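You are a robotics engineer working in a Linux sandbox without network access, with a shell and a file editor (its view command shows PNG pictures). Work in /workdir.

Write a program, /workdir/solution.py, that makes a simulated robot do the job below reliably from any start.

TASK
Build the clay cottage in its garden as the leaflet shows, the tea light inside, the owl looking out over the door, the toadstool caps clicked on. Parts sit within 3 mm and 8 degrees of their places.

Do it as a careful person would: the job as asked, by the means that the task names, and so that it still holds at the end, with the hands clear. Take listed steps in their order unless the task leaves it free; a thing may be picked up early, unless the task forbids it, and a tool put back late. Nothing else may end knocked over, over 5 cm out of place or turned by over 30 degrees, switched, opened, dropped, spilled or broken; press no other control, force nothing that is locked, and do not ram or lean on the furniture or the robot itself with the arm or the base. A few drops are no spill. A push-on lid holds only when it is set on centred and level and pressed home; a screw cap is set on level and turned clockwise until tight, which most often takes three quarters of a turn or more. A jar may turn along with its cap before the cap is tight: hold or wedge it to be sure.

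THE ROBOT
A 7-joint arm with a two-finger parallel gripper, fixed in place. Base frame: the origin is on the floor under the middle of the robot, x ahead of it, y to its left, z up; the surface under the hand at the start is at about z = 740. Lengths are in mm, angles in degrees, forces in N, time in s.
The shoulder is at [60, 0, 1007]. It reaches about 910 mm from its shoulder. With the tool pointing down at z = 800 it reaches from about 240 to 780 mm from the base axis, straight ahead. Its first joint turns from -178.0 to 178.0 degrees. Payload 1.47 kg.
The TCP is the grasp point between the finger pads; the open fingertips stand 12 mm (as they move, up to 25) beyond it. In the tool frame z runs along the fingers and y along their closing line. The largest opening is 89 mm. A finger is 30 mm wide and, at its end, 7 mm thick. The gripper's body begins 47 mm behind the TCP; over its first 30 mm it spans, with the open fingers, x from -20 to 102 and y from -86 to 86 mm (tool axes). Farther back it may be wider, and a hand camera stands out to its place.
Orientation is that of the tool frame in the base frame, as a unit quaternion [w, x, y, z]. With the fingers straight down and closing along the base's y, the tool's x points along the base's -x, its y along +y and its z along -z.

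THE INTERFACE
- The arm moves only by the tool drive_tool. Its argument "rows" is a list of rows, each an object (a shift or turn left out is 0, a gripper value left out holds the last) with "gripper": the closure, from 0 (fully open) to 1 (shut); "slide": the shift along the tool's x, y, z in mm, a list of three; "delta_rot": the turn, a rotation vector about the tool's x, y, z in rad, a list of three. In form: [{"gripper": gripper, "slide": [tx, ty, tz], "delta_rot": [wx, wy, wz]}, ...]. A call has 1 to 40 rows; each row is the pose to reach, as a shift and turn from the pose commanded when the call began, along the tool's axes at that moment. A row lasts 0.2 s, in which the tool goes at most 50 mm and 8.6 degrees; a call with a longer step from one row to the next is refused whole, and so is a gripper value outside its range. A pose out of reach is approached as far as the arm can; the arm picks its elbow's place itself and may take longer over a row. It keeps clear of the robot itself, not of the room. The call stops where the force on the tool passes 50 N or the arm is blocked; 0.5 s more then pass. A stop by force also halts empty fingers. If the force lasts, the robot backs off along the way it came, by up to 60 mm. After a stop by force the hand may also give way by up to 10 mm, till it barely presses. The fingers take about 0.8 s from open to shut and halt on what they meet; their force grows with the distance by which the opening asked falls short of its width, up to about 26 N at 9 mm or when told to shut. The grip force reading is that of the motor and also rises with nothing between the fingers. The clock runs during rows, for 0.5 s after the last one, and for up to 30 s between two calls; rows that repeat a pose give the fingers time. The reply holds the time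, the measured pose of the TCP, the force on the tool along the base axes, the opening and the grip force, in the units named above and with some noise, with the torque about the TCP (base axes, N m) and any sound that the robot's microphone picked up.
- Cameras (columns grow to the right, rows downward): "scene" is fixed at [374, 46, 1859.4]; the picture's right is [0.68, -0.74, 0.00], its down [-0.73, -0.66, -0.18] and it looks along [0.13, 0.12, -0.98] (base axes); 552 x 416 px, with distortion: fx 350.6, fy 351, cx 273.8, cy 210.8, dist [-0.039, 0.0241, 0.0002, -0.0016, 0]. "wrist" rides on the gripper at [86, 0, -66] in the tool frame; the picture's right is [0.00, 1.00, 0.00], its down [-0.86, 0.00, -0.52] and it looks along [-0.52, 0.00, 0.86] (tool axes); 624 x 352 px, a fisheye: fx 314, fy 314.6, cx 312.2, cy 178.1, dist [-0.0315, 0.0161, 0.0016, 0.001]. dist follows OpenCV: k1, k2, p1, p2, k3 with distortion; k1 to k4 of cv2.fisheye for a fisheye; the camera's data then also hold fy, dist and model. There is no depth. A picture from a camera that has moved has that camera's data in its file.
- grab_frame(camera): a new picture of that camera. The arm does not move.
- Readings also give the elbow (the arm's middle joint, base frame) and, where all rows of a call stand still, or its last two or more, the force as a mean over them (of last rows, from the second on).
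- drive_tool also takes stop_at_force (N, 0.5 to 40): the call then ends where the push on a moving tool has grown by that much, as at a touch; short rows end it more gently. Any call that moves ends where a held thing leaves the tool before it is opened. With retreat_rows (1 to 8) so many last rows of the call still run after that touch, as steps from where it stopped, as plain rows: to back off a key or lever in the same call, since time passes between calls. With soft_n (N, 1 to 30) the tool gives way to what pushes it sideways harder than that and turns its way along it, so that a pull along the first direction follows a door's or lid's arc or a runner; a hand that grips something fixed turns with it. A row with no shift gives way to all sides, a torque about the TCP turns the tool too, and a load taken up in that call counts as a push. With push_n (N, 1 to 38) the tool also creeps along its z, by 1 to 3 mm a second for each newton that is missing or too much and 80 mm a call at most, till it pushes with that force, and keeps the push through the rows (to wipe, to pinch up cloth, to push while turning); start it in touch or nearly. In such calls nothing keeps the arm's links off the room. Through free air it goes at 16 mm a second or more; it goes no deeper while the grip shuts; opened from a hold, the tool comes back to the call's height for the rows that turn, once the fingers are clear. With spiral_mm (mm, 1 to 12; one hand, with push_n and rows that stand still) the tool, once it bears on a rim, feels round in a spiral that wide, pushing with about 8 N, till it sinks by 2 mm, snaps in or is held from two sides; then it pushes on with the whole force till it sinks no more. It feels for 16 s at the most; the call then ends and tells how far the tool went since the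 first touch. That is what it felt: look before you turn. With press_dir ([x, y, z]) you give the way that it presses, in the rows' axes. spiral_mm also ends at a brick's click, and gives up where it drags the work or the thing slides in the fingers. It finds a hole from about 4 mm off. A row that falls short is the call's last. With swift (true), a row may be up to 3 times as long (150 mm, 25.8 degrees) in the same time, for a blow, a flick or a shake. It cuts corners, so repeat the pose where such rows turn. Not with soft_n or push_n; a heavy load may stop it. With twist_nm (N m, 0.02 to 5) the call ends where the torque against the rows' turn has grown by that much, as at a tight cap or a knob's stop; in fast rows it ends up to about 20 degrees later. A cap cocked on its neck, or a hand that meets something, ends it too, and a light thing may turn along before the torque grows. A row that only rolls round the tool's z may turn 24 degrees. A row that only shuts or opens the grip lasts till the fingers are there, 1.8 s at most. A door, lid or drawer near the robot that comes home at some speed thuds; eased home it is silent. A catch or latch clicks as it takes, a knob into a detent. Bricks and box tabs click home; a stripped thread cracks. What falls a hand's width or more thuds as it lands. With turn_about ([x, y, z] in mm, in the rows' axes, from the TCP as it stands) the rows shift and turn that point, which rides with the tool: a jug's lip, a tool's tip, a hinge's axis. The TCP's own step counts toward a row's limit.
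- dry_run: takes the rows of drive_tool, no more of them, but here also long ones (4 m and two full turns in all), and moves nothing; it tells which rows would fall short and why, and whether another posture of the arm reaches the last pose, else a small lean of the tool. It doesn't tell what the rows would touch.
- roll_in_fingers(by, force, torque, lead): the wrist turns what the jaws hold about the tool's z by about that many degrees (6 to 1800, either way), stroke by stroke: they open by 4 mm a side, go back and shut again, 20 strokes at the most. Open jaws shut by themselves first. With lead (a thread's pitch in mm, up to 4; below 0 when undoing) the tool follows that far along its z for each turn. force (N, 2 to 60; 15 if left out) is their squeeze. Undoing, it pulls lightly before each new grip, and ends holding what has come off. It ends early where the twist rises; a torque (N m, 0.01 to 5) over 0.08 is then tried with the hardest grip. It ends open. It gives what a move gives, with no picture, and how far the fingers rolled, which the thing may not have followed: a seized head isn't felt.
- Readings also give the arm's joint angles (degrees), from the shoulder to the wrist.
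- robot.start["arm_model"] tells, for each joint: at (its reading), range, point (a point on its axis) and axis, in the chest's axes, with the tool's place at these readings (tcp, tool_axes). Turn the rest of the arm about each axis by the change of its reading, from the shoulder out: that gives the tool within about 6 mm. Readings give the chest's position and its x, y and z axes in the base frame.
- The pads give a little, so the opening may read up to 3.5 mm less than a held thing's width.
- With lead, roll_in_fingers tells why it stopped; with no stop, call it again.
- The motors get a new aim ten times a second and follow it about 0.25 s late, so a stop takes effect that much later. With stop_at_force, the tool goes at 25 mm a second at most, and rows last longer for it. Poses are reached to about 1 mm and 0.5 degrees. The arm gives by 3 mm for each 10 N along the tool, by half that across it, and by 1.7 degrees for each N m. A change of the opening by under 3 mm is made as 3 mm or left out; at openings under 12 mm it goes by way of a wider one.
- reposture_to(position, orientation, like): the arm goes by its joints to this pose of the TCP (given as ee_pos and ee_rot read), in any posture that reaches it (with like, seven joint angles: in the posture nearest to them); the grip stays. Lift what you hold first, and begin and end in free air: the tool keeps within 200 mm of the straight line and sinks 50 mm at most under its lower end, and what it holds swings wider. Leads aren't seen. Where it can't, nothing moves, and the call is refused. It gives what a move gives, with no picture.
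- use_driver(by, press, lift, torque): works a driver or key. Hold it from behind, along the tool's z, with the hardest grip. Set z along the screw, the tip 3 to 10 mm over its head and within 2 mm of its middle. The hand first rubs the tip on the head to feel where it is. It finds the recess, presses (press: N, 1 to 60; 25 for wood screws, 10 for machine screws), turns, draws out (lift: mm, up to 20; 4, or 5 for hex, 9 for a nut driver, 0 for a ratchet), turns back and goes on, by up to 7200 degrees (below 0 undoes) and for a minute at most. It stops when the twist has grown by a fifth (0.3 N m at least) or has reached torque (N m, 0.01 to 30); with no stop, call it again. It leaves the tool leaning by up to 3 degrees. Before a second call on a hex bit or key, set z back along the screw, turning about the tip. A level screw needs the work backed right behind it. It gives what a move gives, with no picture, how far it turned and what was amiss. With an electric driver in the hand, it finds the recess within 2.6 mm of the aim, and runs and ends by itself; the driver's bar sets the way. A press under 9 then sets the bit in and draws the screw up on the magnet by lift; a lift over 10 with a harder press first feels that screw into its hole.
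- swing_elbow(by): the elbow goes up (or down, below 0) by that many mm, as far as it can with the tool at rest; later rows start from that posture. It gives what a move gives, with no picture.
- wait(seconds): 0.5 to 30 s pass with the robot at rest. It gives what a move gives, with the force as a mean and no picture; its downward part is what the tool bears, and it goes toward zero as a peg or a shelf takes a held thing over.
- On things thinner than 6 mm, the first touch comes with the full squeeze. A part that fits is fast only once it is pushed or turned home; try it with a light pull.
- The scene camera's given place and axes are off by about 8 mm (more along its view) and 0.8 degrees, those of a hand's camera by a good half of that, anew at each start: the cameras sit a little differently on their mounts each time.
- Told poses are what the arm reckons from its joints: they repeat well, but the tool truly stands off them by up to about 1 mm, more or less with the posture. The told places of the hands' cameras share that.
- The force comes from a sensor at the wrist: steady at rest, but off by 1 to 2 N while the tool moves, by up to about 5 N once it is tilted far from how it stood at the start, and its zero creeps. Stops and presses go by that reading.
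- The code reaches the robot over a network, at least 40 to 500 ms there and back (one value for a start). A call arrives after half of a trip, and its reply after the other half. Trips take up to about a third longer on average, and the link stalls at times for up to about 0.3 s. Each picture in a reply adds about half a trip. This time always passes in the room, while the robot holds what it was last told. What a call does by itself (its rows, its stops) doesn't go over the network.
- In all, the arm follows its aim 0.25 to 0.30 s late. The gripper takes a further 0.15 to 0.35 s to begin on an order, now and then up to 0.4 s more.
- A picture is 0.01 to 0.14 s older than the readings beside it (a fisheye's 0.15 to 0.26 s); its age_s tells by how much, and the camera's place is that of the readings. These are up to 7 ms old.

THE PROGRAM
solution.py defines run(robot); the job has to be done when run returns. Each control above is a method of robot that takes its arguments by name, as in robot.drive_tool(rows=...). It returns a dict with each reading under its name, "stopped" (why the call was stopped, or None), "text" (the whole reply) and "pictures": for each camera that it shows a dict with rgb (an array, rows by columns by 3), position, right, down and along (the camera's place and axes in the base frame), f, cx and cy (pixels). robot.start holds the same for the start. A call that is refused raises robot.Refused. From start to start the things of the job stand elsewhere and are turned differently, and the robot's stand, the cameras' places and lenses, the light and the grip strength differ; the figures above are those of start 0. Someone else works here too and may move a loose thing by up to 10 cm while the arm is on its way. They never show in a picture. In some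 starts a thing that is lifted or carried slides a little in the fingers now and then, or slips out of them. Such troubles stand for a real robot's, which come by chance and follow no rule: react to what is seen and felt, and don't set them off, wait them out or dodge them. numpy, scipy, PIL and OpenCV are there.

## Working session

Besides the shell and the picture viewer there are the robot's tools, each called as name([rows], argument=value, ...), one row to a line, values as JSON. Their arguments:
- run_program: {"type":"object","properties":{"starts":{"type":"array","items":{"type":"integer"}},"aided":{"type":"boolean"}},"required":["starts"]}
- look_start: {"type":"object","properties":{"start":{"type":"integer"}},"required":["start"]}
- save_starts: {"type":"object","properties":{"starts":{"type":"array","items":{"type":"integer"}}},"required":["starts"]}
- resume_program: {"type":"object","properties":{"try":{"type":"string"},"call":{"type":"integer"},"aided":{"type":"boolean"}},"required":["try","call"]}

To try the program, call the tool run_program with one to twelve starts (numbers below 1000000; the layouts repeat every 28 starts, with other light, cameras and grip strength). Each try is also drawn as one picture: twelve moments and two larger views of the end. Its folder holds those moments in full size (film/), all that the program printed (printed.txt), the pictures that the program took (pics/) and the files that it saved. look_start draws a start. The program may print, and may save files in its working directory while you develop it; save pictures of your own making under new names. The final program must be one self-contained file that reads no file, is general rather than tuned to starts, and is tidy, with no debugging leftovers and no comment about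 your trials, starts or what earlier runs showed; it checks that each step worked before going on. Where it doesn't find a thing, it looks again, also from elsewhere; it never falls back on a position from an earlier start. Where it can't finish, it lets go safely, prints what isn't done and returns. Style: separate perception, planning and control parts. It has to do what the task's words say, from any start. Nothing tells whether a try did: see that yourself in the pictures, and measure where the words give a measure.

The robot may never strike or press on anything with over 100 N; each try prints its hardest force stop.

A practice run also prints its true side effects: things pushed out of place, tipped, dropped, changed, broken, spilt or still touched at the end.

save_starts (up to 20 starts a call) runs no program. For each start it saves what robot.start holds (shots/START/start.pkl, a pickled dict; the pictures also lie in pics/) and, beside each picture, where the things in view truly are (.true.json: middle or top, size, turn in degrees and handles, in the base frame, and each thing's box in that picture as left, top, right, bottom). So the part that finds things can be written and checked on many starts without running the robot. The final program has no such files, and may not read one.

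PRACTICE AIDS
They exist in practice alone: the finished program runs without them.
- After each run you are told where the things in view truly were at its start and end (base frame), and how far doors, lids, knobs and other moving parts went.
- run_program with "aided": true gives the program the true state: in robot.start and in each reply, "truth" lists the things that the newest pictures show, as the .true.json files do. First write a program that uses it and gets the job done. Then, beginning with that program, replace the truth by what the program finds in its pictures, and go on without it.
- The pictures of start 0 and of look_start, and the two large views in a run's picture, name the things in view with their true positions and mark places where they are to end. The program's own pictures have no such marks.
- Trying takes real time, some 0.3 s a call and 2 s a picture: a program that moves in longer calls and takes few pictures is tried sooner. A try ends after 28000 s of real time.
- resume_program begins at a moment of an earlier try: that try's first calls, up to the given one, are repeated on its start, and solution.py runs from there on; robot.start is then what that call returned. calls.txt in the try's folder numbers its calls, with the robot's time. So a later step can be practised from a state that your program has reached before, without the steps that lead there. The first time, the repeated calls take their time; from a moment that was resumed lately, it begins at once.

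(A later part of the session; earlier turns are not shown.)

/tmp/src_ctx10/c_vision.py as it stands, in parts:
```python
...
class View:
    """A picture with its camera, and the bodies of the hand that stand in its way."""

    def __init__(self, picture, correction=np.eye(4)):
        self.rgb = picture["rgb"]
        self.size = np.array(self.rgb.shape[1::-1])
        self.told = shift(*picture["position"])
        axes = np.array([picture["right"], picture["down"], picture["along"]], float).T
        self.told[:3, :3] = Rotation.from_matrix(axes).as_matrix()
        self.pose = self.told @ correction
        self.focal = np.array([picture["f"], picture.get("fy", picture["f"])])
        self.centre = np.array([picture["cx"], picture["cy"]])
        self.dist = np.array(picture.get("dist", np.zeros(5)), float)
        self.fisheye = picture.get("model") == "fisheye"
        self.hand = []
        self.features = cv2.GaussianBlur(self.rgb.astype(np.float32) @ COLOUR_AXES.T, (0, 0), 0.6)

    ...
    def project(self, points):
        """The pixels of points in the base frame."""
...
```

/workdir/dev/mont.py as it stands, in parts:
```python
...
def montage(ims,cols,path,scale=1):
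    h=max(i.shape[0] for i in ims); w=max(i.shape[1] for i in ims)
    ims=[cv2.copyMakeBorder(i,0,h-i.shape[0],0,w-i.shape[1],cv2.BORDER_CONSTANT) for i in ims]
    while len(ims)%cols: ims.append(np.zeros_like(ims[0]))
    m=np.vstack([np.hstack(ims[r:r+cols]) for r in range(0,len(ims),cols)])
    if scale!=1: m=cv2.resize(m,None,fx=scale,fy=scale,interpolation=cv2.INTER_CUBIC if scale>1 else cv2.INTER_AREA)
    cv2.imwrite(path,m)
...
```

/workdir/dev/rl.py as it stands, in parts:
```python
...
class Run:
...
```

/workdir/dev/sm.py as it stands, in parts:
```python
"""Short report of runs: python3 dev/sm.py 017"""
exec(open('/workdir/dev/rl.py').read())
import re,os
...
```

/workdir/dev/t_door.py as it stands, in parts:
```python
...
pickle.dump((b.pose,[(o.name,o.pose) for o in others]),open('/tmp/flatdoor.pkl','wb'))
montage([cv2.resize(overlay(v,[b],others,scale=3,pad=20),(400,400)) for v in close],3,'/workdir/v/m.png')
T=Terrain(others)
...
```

run_program(starts=[184,182,183], aided=true)

```text
start 184: the program ran to its end; ended at 392 s after 196 calls; force stops 0; side effects: none; picture: runs/061_start184/film.png
truly, at the start (base frame, mm): garden plate middle [413.0, 231.0, 780.0], turned -37.0 degrees; electric tea light middle [681.0, -53.0, 758.0], turned -61.0 degrees; cottage door middle [192.0, 346.0, 773.0], turned -34.0 degrees; doorway gable middle [279.0, 478.0, 802.0], turned -34.0 degrees; cottage side wall middle [220.0, 389.0, 782.0], turned -34.0 degrees; window gable middle [308.0, 521.0, 802.0], turned -34.0 degrees; cottage side wall middle [249.0, 432.0, 782.0], turned -34.0 degrees; cottage roof middle [683.0, 118.0, 783.0], turned -156.0 degrees; chimney middle [475.0, 24.0, 759.0], turned 143.0 degrees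; chimney pot middle [337.0, 91.0, 748.0], turned 151.0 degrees; little owl middle [593.0, -34.0, 759.0], turned -11.0 degrees; large fir tier middle [348.0, 608.0, 750.0], turned 129.0 degrees; medium fir tier middle [419.0, 508.0, 750.0], turned -179.0 degrees; small fir tier middle [232.0, 621.0, 757.0], turned 2.0 degrees; picket fence middle [800.0, 35.0, 759.0], turned -119.0 degrees; picket fence middle [628.0, -153.0, 759.0], turned 160.0 degrees
truly, at the end (base frame, mm): garden plate middle [413.0, 231.0, 780.0], turned -37.0 degrees; electric tea light middle [618.0, -25.0, 759.0], turned 131.0 degrees; cottage door middle [192.0, 346.0, 773.0], turned -34.0 degrees; doorway gable middle [279.0, 478.0, 802.0], turned -34.0 degrees; cottage side wall middle [220.0, 389.0, 782.0], turned -34.0 degrees; window gable middle [308.0, 521.0, 802.0], turned -34.0 degrees; cottage side wall middle [249.0, 432.0, 782.0], turned -34.0 degrees; cottage roof middle [701.0, 59.0, 783.0], turned -157.0 degrees; chimney middle [553.0, 66.0, 752.0], turned 155.0 degrees; chimney pot middle [376.0, 105.0, 748.0], turned 106.0 degrees; little owl middle [572.0, -104.0, 750.0], turned -12.0 degrees; large fir tier middle [348.0, 608.0, 750.0], turned 129.0 degrees; medium fir tier middle [419.0, 508.0, 750.0], turned -179.0 degrees; small fir tier middle [232.0, 621.0, 757.0], turned 2.0 degrees; picket fence middle [809.0, 30.0, 759.0], turned -125.0 degrees; picket fence middle [581.0, -167.0, 746.0], turned 159.0 degrees

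start 182: the program ran to its end; ended at 243 s after 103 calls; force stops 0; side effects: none; picture: runs/061_start182/film.png
truly, at the start (base frame, mm): garden plate middle [499.0, 114.0, 780.0], turned -119.0 degrees; electric tea light middle [379.0, -87.0, 758.0], turned 37.0 degrees; cottage door middle [346.0, 333.0, 773.0], turned -85.0 degrees; doorway gable middle [504.0, 346.0, 802.0], turned -85.0 degrees; cottage side wall middle [398.0, 337.0, 782.0], turned -85.0 degrees; window gable middle [556.0, 350.0, 802.0], turned -85.0 degrees; cottage side wall middle [449.0, 342.0, 782.0], turned -85.0 degrees; cottage roof middle [566.0, -136.0, 783.0], turned -85.0 degrees; chimney middle [646.0, -295.0, 759.0], turned 66.0 degrees; chimney pot middle [277.0, -174.0, 748.0], turned 167.0 degrees; little owl middle [460.0, -324.0, 759.0], turned 69.0 degrees; large fir tier middle [255.0, 356.0, 750.0], turned 34.0 degrees; medium fir tier middle [480.0, 476.0, 750.0], turned 132.0 degrees; small fir tier middle [378.0, 443.0, 757.0], turned 169.0 degrees; picket fence middle [384.0, -196.0, 759.0], turned 0.0 degrees; picket fence middle [322.0, -115.0, 759.0], turned 92.0 degrees
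truly, at the end (base frame, mm): garden plate middle [499.0, 114.0, 780.0], turned -119.0 degrees; electric tea light middle [379.0, -87.0, 758.0], turned 37.0 degrees; cottage door middle [346.0, 333.0, 773.0], turned -85.0 degrees; doorway gable middle [504.0, 346.0, 802.0], turned -85.0 degrees; cottage side wall middle [398.0, 337.0, 782.0], turned -85.0 degrees; window gable middle [556.0, 350.0, 802.0], turned -85.0 degrees; cottage side wall middle [449.0, 342.0, 782.0], turned -85.0 degrees; cottage roof middle [566.0, -136.0, 783.0], turned -85.0 degrees; chimney middle [622.0, -366.0, 752.0], turned 170.0 degrees; chimney pot middle [284.0, -181.0, 748.0], turned -171.0 degrees; little owl middle [569.0, -362.0, 751.0], turned 61.0 degrees; large fir tier middle [255.0, 356.0, 750.0], turned 34.0 degrees; medium fir tier middle [480.0, 476.0, 750.0], turned 132.0 degrees; small fir tier middle [378.0, 443.0, 757.0], turned 169.0 degrees; picket fence middle [384.0, -196.0, 759.0], turned 0.0 degrees; picket fence middle [322.0, -115.0, 759.0], turned 92.0 degrees

start 183: the program ran to its end; ended at 376 s after 189 calls; force stops 0; side effects: none; picture: runs/061_start183/film.png
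truly, at the start (base frame, mm): garden plate middle [444.0, 369.0, 780.0], turned -39.0 degrees; electric tea light middle [279.0, 194.0, 758.0], turned -25.0 degrees; cottage door middle [154.0, 401.0, 773.0], turned -49.0 degrees; doorway gable middle [274.0, 504.0, 802.0], turned -49.0 degrees; cottage side wall middle [193.0, 435.0, 782.0], turned -49.0 degrees; window gable middle [313.0, 538.0, 802.0], turned -49.0 degrees; cottage side wall middle [232.0, 469.0, 782.0], turned -49.0 degrees; cottage roof middle [629.0, 187.0, 783.0], turned -36.0 degrees; chimney middle [756.0, 127.0, 759.0], turned 51.0 degrees; chimney pot middle [731.0, 82.0, 748.0], turned 92.0 degrees; little owl middle [697.0, 277.0, 759.0], turned 82.0 degrees; large fir tier middle [132.0, 651.0, 750.0], turned 142.0 degrees; medium fir tier middle [251.0, 727.0, 750.0], turned 4.0 degrees; small fir tier middle [232.0, 318.0, 757.0], turned 29.0 degrees; picket fence middle [436.0, 120.0, 759.0], turned 38.0 degrees; picket fence middle [561.0, -23.0, 759.0], turned 43.0 degrees
truly, at the end (base frame, mm): garden plate middle [444.0, 369.0, 780.0], turned -39.0 degrees; electric tea light middle [346.0, 133.0, 758.0], turned -28.0 degrees; cottage door middle [154.0, 401.0, 773.0], turned -49.0 degrees; doorway gable middle [274.0, 504.0, 802.0], turned -49.0 degrees; cottage side wall middle [193.0, 435.0, 782.0], turned -49.0 degrees; window gable middle [313.0, 538.0, 802.0], turned -49.0 degrees; cottage side wall middle [232.0, 469.0, 782.0], turned -49.0 degrees; cottage roof middle [658.0, 233.0, 783.0], turned -53.0 degrees; chimney middle [779.0, 114.0, 752.0], turned -19.0 degrees; chimney pot middle [643.0, 65.0, 748.0], turned 98.0 degrees; little owl middle [604.0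, 325.0, 751.0], turned -35.0 degrees; large fir tier middle [132.0, 651.0, 750.0], turned 142.0 degrees; medium fir tier middle [251.0, 727.0, 750.0], turned 4.0 degrees; small fir tier middle [232.0, 318.0, 757.0], turned 29.0 degrees; picket fence middle [416.0, 68.0, 746.0], turned 36.0 degrees; picket fence middle [607.0, 18.0, 759.0], turned 47.0 degrees
```

```bash
cd /workdir && grep -h "DROP\|cpu\|Error" runs/061*/notes.txt | cut -c1-150
```

```text
[49] DROP owl 50 -33 [([109.0, -38.0, -10.0], 751.0, 97)]
[65] DROP chimney 48 25 [([-24.0, -71.0, -8.0], 752.0, 86)]
[80] DROP chimney pot 89 24 [([7.0, -7.0, -0.0], 748.0, 0)]
[80] DROP fence TROUBLE there is no clear way
[80] DROP fence TROUBLE there is no clear way
[80] DROP cap TROUBLE there is no clear way
[80] DROP cap TROUBLE there is no clear way
[80] DROP tea light TROUBLE there is no clear way
[80] DROP roof TROUBLE there is no clear way
[103] cpu 54 s
[51] DROP owl 54 -26 [([-92.0, 48.0, -10.0], 751.0, 97)]
[66] DROP chimney 48 28 [([23.0, -12.0, -8.0], 752.0, 86)]
[81] DROP chimney pot 71 -25 [([-88.0, -17.0, -0.0], 748.0, 0)]
[96] DROP fence 44 34 [([47.0, 41.0, -2.0], 759.0, 0)]
[111] DROP fence 49 -26 [([-20.0, -52.0, -15.0], 746.0, 98)]
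[126] DROP cap 63 -17 []
[141] DROP cap 72 -27 []
[149] DROP tea light TROUBLE the tea light is not where it was
[166] DROP roof 56 27 [([29.0, 46.0, -0.0], 783.0, 0)]
[189] cpu 53 s
[51] DROP owl 73 20 [([-21.0, -69.0, -11.0], 750.0, 97)]
[66] DROP chimney 69 21 [([78.0, 42.0, -8.0], 752.0, 86)]
[81] DROP chimney pot 79 32 [([39.0, 14.0, -0.0], 748.0, 90)]
[98] DROP fence 58 29 [([9.0, -5.0, -2.0], 759.0, 0)]
[113] DROP fence 68 -27 [([-47.0, -15.0, -15.0], 746.0, 98)]
[128] DROP cap 56 -20 []
[143] DROP cap 89 20 []
[158] DROP tea light 57 -16 [([-63.0, 28.0, 1.0], 759.0, 90)]
[173] DROP roof 62 25 [([18.0, -60.0, 0.0], 783.0, 0)]
[196] cpu 51 s
```

```bash
cd /workdir && cat > dev/q22.py <<'E'
exec(open('/workdir/dev/rl.py').read())
ims=[]
for run in ('061_start182','061_start183','061_start184'):
    R=Run(run); V=R.views[-10:]
    seen={}
    for i,p in enumerate(V):
        for t in p['truth']:
            if any(k in t['name'] for k in('owl','chimney','fence','cap','light')):
                d=np.linalg.norm(np.array(t['centre'])-p['position']); k=(t['name'],tuple(t['centre']))
                if k not in seen or d<seen[k][0]: seen[k]=(d,i,t)
    for k,(d,i,t) in seen.items():
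        if t['tilt']>5 or 'cap' in k[0]:
            v=View(V[i],V[i]['correction']); c=v.project(np.array(t['centre'],float)).astype(int)
            im=cv2.copyMakeBorder(V[i]['rgb'],40,40,40,40,cv2.BORDER_CONSTANT)[c[1]+10:c[1]+70,c[0]+10:c[0]+70]
            im=cv2.resize(im,(180,180),interpolation=cv2.INTER_CUBIC); cv2.putText(im,'%s %d'%(run[-3:],t['tilt']),(2,14),0,0.5,(0,255,0),1); ims.append(im)
            print(run[-3:],k,t['tilt'],t['yaw'],t['size'])
montage(ims,8,'/workdir/v/m.png')
E
python3 dev/q22.py; cat src/c_vision.py | sed -n 1,140p
```

```text
182 ('chimney', (622.0, -366.0, 752.0)) 86 170.0 [26.0, 26.0, 39.0]
182 ('little owl', (569.0, -362.0, 751.0)) 97 61.0 [24.0, 22.0, 38.0]
182 ('toadstool cap', (363.0, -344.0, 749.0)) 0 -86.0 [30.0, 30.0, 18.0]
183 ('chimney', (779.0, 114.0, 752.0)) 86 -19.0 [26.0, 26.0, 39.0]
183 ('little owl', (604.0, 325.0, 751.0)) 97 -35.0 [24.0, 22.0, 38.0]
183 ('picket fence', (416.0, 68.0, 746.0)) 98 36.0 [62.0, 14.0, 39.0]
184 ('electric tea light', (618.0, -25.0, 759.0)) 90 131.0 [37.0, 37.0, 36.0]
184 ('chimney', (553.0, 66.0, 752.0)) 86 155.0 [26.0, 26.0, 39.0]
184 ('chimney pot', (376.0, 105.0, 748.0)) 90 106.0 [16.0, 16.0, 16.0]
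184 ('little owl', (572.0, -104.0, 750.0)) 97 -12.0 [24.0, 22.0, 38.0]
184 ('picket fence', (581.0, -167.0, 746.0)) 98 159.0 [62.0, 14.0, 39.0]
# ======================================================================================
# Perception: cameras, and fitting the shapes to the edges in their pictures.
# ======================================================================================

# Brightness and two colour differences; the latter weigh more, since shade leaves them alone.
COLOUR_AXES = np.array([[0.5, 0.5, 0.5], [1.2, -1.2, 0.0], [0.6, 0.6, -1.2]], np.float32)
PROFILE_STEP = 0.5
CELL = 2.0


@dataclass(eq=False)
class Body:
    """A shape at a pose in the base frame, with the bodies that stand on it."""
    name: str
    shape: Shape
    pose: np.ndarray
    riders: list = field(default_factory=list)

    @property
    def middle(self):
        return apply(self.pose, self.shape.middle)

    @property
    def toppled(self):
        return tilt_of(self.pose) > 2

    def at(self, pose):
        return Body(self.name, self.shape, pose)

    def move_to(self, pose):
        for rider in self.riders:
            rider.move_to(pose @ inverse(self.pose) @ rider.pose)
        self.pose = pose
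        self.__dict__.pop("relief", None)

    def with_riders(self):
        return [self] + [body for rider in self.riders for body in rider.with_riders()]

    def as_one(self):
        """The body and its riders as a single body."""
        solids = [(apply(inverse(self.pose) @ body.pose, points), colour)
                  for body in self.with_riders() for points, colour in body.shape.solids]
        return Body(self.name, Shape(*solids), self.pose) if self.riders else self

    def distance(self, points):
        return self.shape.distance(apply(inverse(self.pose), points))

    def relief(self):
        """The first cell of the table's grid under the body, and the body's heights from there on."""
        corners = apply(self.pose, self.shape.corners)[:, :2] / CELL
        first, last = np.floor(corners.min(0)).astype(int), np.ceil(corners.max(0)).astype(int)
        cells = np.mgrid[first[0]:last[0] + 1, first[1]:last[1] + 1].reshape(2, -1).T
        eye = self.middle + (0, 0, 1e6)
        rays = unit(np.c_[cells * CELL, np.full(len(cells), TABLE_Z)] - eye) @ self.pose[:3, :3]
        depth = self.shape.cast(apply(inverse(self.pose), eye), rays)[0]
        return first, np.maximum(eye[2] - depth, 0).astype(np.float32).reshape(last - first + 1)


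def new_body(name, pose=np.eye(4)):
    return Body(name, SHAPES[name], pose)


class View:
    """A picture with its camera, and the bodies of the hand that stand in its way."""

    def __init__(self, picture, correction=np.eye(4)):
        self.rgb = picture["rgb"]
        self.size = np.array(self.rgb.shape[1::-1])
        self.told = shift(*picture["position"])
        axes = np.array([picture["right"], picture["down"], picture["along"]], float).T
        self.told[:3, :3] = Rotation.from_matrix(axes).as_matrix()
        self.pose = self.told @ correction
        self.focal = np.array([picture["f"], picture.get("fy", picture["f"])])
        self.centre = np.array([picture["cx"], picture["cy"]])
        self.dist = np.array(picture.get("dist", np.zeros(5)), float)
        self.fisheye = picture.get("model") == "fisheye"
        self.hand = []
        self.features = cv2.GaussianBlur(self.rgb.astype(np.float32) @ COLOUR_AXES.T, (0, 0), 0.6)

    @property
    def eye(self):
        return self.pose[:3, 3]

    def project(self, points):
        """The pixels of points in the base frame."""
        p = apply(inverse(self.pose), points)
        if self.fisheye:
            radius = np.hypot(p[..., 0], p[..., 1]) + 1e-9
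            angle = np.arctan2(radius, p[..., 2])
            flat = p[..., :2] * (angle * np.polyval(np.r_[self.dist[::-1], 1], angle ** 2) / radius)[..., None]
        else:
            k1, k2, p1, p2, k3 = self.dist
            x, y = (np.clip(p[..., i] / np.maximum(p[..., 2], 1), -2, 2) for i in (0, 1))
            r2 = x * x + y * y
            scale = 1 + r2 * (k1 + r2 * (k2 + r2 * k3))
            flat = np.stack([x * scale + 2 * p1 * x * y + p2 * (r2 + 2 * x * x),
                             y * scale + 2 * p2 * x * y + p1 * (r2 + 2 * y * y)], -1)
        return flat * self.focal + self.centre

    def rays(self, pixels):
        """The directions, in the base frame, in which pixels look."""
        flat = ((np.asarray(pixels, float) - self.centre) / self.focal).reshape(-1, 1, 2)
        undistort = cv2.fisheye.undistortPoints if self.fisheye else cv2.undistortPoints
        flat = undistort(flat, np.eye(3), self.dist).reshape(-1, 2)
        return unit(np.c_[flat, np.ones(len(flat))]) @ self.pose[:3, :3].T

    def shows(self, pixels, margin=2):
        inside = ((pixels >= margin) & (pixels <= self.size - 1 - margin)).all(-1)
        if self.fisheye:
            inside &= np.linalg.norm((pixels - self.centre) / self.focal, axis=-1) < 1.03
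        return inside

    def cast(self, rays, bodies):
        """For each ray: the distance, colour and index of the first body that it meets (-1: the table)."""
        depth, owner = np.full(len(rays), np.inf), np.full(len(rays), -1)
        colour = np.tile(np.array(TABLE_COLOUR, float), (len(rays), 1))
        for index, body in enumerate(list(bodies) + self.hand):
            towards = body.middle - self.eye
            near = np.flatnonzero(towards @ towards - np.maximum(rays @ towards, 0) ** 2 < body.shape.radius ** 2)
            if len(near):
                reach, face = body.shape.cast(apply(inverse(body.pose), self.eye), rays[near] @ body.pose[:3, :3])
                first = reach < depth[near]
                near, face = near[first], face[first]
                upward = body.shape.planes[face, :3] @ body.pose[2, :3]
                depth[near], owner[near] = reach[first], index
                colour[near] = body.shape.colours[face] * (0.58 + 0.42 * upward)[:, None]
        return depth, colour, owner


def sample(image, pixels):
    """Interpolates an image at a table of pixels."""
    pixels = pixels.astype(np.float32)
    return cv2.remap(image, pixels[..., 0], pixels[..., 1], cv2.INTER_LINEAR, borderMode=cv2.BORDER_REPLICATE)


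class Edges:
    """The edges that a body should show in a view, and how well the picture bears them out nearby."""

    def __init__(self, view, body, others, reach, most=450):
```

View /workdir/v/m.png

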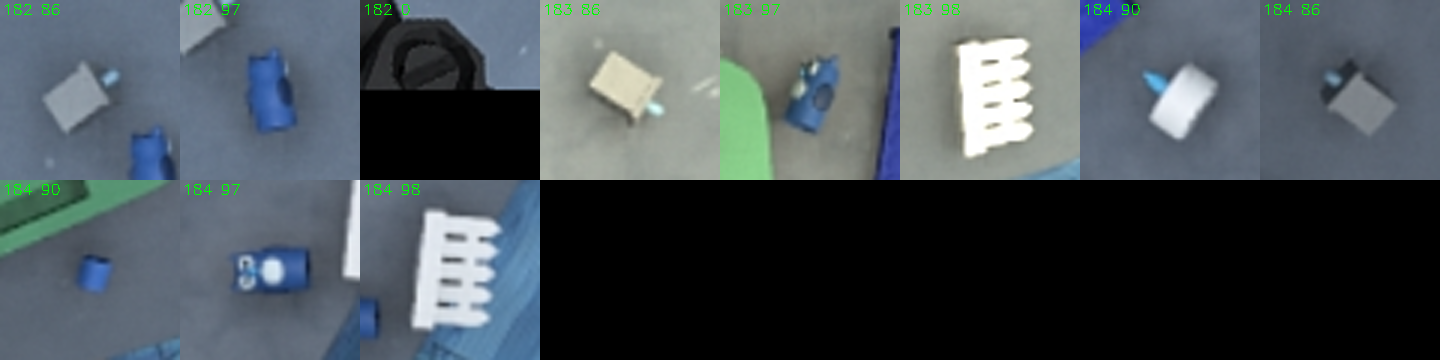

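```bash
cd /workdir && sed -n 140,295p src/c_vision.py; cat dev/ed.py
```

```text
    def __init__(self, view, body, others, reach, most=450):
        self.view = view
        points, tangents = body.shape.edges_from(apply(inverse(body.pose), view.eye))
        world = apply(body.pose, points)
        pixels = view.project(world)
        along = view.project(world + 0.1 * tangents @ body.pose[:3, :3].T) - pixels
        pixel_size = np.linalg.norm(world - view.eye, axis=1) / view.focal[0]
        keep = np.flatnonzero(view.shows(pixels, 3) & (np.linalg.norm(along, axis=1) * pixel_size > 0.025))
        keep = keep[::max(1, len(keep) // (2 * most))]
        normals = unit(along[keep])[:, ::-1] * (1, -1)
        contrast = np.zeros((0, 3))
        if len(keep):
            contrast = self._expected_contrast(world[keep], pixels[keep], normals, body, others)
        clear = np.linalg.norm(contrast, axis=1) > 14
        keep = keep[clear]
        self.points, self.pixels, self.normals = points[keep], pixels[keep], normals[clear]
        self.offsets = np.arange(-reach, reach + PROFILE_STEP / 2, PROFILE_STEP)
        self.response = self._response(unit(contrast[clear])) if len(keep) else np.zeros((0, len(self.offsets)))
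        level = max(np.median(view.features[::8, ::8, 0]), 40.0)
        self.strength = self.response / (self.response + 0.035 * level)

    def __len__(self):
        return len(self.points)

    def _expected_contrast(self, world, pixels, normals, body, others):
        """The step in colour across each edge; zero where it is hidden or borders on the hand."""
        view, bodies = self.view, [body] + list(others)
        distance = np.linalg.norm(world - view.eye, axis=1)
        before, after = (view.cast(view.rays(pixels + side * 0.6 * normals), bodies) for side in (-1, 1))
        own = [(owner == 0) & (np.abs(depth - distance) < 7) for depth, _, owner in (before, after)]
        free = [(depth > distance - 7) & (owner < len(bodies)) for depth, _, owner in (before, after)]
        return (after[1] - before[1]) @ COLOUR_AXES.T * ((own[0] | own[1]) & free[0] & free[1])[:, None]

    def _response(self, contrast):
        """The slope of the picture across each edge, in the expected sense."""
        offsets = np.r_[self.offsets[0] - PROFILE_STEP, self.offsets, self.offsets[-1] + PROFILE_STEP]
        across = self.pixels[:, None] + offsets[:, None] * self.normals[:, None]
        along = (self.normals[:, ::-1] * (1, -1))[:, None]
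        colours = sum(sample(self.view.features, across + k * along) for k in (-1.2, 0, 1.2)) / 3
        profile = (colours * contrast[:, None]).sum(2)
        return np.maximum(profile[:, 2:] - profile[:, :-2], 0) / (2 * PROFILE_STEP)

    def offset_at(self, pose):
        """How far across its edge each point lies when the body is at a pose."""
        return ((self.view.project(apply(pose, self.points)) - self.pixels) * self.normals).sum(1)

    def slopes(self, pose):
        """The change of those offsets with each of the six numbers of a step of the body."""
        here = self.offset_at(pose)
        return np.stack([(self.offset_at(pose @ step(0.05 * e)) - here) / 0.05 for e in np.eye(6)], 1)

    def match(self, offsets, tolerance):
        """The distance from each offset to the best edge of the picture near it, and that edge's strength."""
        r = self.response
        peak = (r[:, 1:-1] >= r[:, :-2]) & (r[:, 1:-1] > r[:, 2:])
        closeness = np.exp(-0.5 * ((self.offsets[1:-1] - offsets[:, None]) / tolerance) ** 2)
        best = (peak * np.sqrt(r[:, 1:-1]) * closeness).argmax(1)
        rows = np.arange(len(r))
        a, b, c = (r[rows, best + k] for k in range(3))
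        found = self.offsets[best + 1] + PROFILE_STEP * np.clip((a - c) / (2 * (a - 2 * b + c) - 1e-9), -1, 1)
        return found - offsets, self.strength[rows, best + 1] * peak[rows, best]

    def weighted_match(self, pose, tolerance):
        error, strength = self.match(self.offset_at(pose), tolerance)
        return error, strength ** 2 / (1 + (error / (0.6 * tolerance)) ** 2) ** 2


@dataclass
class Fit:
    """A pose, the share of the expected edges that the pictures bear out, and how many there are."""
    pose: np.ndarray
    score: float
    count: int


def search_pose(edge_sets, pose, spans):
    """The best pose on a grid that reaches as far as spans along the six numbers of a step."""
    slopes = [edges.slopes(pose) for edges in edge_sets]
    speed = np.sqrt((np.vstack(slopes) ** 2).mean(0)) + 1e-6
    counts = np.minimum(np.ceil(np.array(spans) * speed / 0.8), 12).astype(int)
    grid = np.array(list(itertools.product(*[np.linspace(-s, s, 2 * n + 1) for s, n in zip(spans, counts)])))
    total = np.zeros(len(grid))
    for edges, slope in zip(edge_sets, slopes):
        rows = np.arange(0, len(edges), max(1, sum(map(len, edge_sets)) // 350))
        table = ndimage.gaussian_filter1d(edges.strength[rows] ** 2, 1.0, axis=1)
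        table[:, [0, -1]] = 0
        index = np.rint((grid @ slope[rows].T - edges.offsets[0]) / PROFILE_STEP).astype(int)
        total += table[np.arange(len(rows)), np.clip(index, 0, table.shape[1] - 1)].sum(1)
    return pose @ step(grid[total.argmax()])


def refine_pose(edge_sets, pose, prior, sigmas, tolerances):
    """Least squares on the matched edges, held to a prior pose by sigmas for the six numbers of a step."""
    stiffness = np.diag(1 / np.maximum(sigmas, 1e-3) ** 2)
    for tolerance in tolerances:
        normal, gradient = stiffness.copy(), stiffness @ difference(pose, prior)
        for edges in edge_sets:
            error, weight = edges.weighted_match(pose, tolerance)
            slope = edges.slopes(pose)
            normal += slope.T @ (slope * weight[:, None])
            gradient += slope.T @ (weight * error)
        pose = pose @ step(np.linalg.solve(normal, gradient))
    return pose


def fit_body(views, body, others, sigmas, spans=None):
    """Fits a body to views, starting at its pose; with spans, a search of that reach comes first.

    Sigmas and spans count along the axes of the body.
    """
    def edges_at(at, reach):
        return [edges for edges in (Edges(view, body.at(at), others, reach) for view in views) if len(edges)]

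    pose = body.pose
    if spans is not None:
        distance = min(np.linalg.norm(body.middle - view.eye) for view in views)
        travel = np.linalg.norm(spans[:3]) + np.radians(max(spans[3:])) * body.shape.radius
        edge_sets = edges_at(pose, min(np.ceil(travel * views[0].focal[0] / distance) + 2, 45))
        if edge_sets:
            pose = search_pose(edge_sets, pose, spans)
    for tolerances in ((2.5, 2.0, 1.5), (1.5, 1.2, 1.0), (1.0, 1.0)):
        edge_sets = edges_at(pose, 5)
        if not edge_sets:
            return Fit(body.pose, 0.0, 0)
        pose = refine_pose(edge_sets, pose, body.pose, sigmas, tolerances)
    error, strength = np.hstack([edges.match(edges.offset_at(pose), 1.0) for edges in edge_sets])
    return Fit(pose, float(np.mean((np.abs(error) < 0.8) & (strength > 0.4))), len(error))


def calibrate_camera(views, body):
    """Finds together how the hand's camera sits on its mount and where a body is, from many sides of it."""
    fits = [(view, fit_body([view], body, [], (20, 20, 10, 1, 1, 5), (18, 18, 9, 0, 0, 0))) for view in views]
    fits = [(view, fit) for view, fit in fits if fit.score > 0.5 and fit.count > 150]
    matrix = np.vstack([np.c_[view.told[:3, :3], -np.eye(3)[:, :2]] for view, _ in fits] + [0.02 * np.eye(5)])
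    wanted = np.concatenate([(body.pose - fit.pose)[:3, 3] for _, fit in fits] + [np.zeros(5)])
    first = np.linalg.lstsq(matrix, wanted, rcond=None)[0]
    correction, pose = shift(*first[:3]), shift(*first[3:]) @ body.pose
    sigmas = np.array([8, 8, 8, 0.8, 0.8, 0.8, 30, 30, 0.1, 0.02, 0.02, 10])
    for tolerance in (4.0, 3.0, 2.0, 1.5, 1.0, 1.0):
        normal = np.diag(1 / sigmas ** 2)
        level = on_table(*pose[:2, 3], yaw_of(pose))
        gradient = normal @ np.r_[difference(correction, np.eye(4)), difference(pose, level)]
        for view, _ in fits:
            view.pose = view.told @ correction
            edges = Edges(view, body.at(pose), [], 8)
            error, weight = edges.weighted_match(pose, tolerance)
            weight *= 30 / len(edges)
            moved = [view.pose @ step(-0.05 * e) @ inverse(view.pose) @ pose for e in np.eye(6)]
            slope = np.c_[np.stack([edges.offset_at(m) / 0.05 for m in moved], 1), edges.slopes(pose)]
            normal += slope.T @ (slope * weight[:, None])
            gradient += slope.T @ (weight * error)
        delta = np.linalg.solve(normal, gradient)
        correction, pose = correction @ step(delta[:6]), pose @ step(delta[6:])
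    for view in views:
        view.pose = view.told @ correction
    return correction, pose
def sub(f,a,b):
    s=open(f).read(); assert s.count(a)==1,(f,a,s.count(a)); open(f,'w').write(s.replace(a,b))
K,V,S,P,C=['/workdir/src/'+n for n in ('b_kit.py','c_vision.py','d_search.py','e_planning.py','f_control.py')]
```

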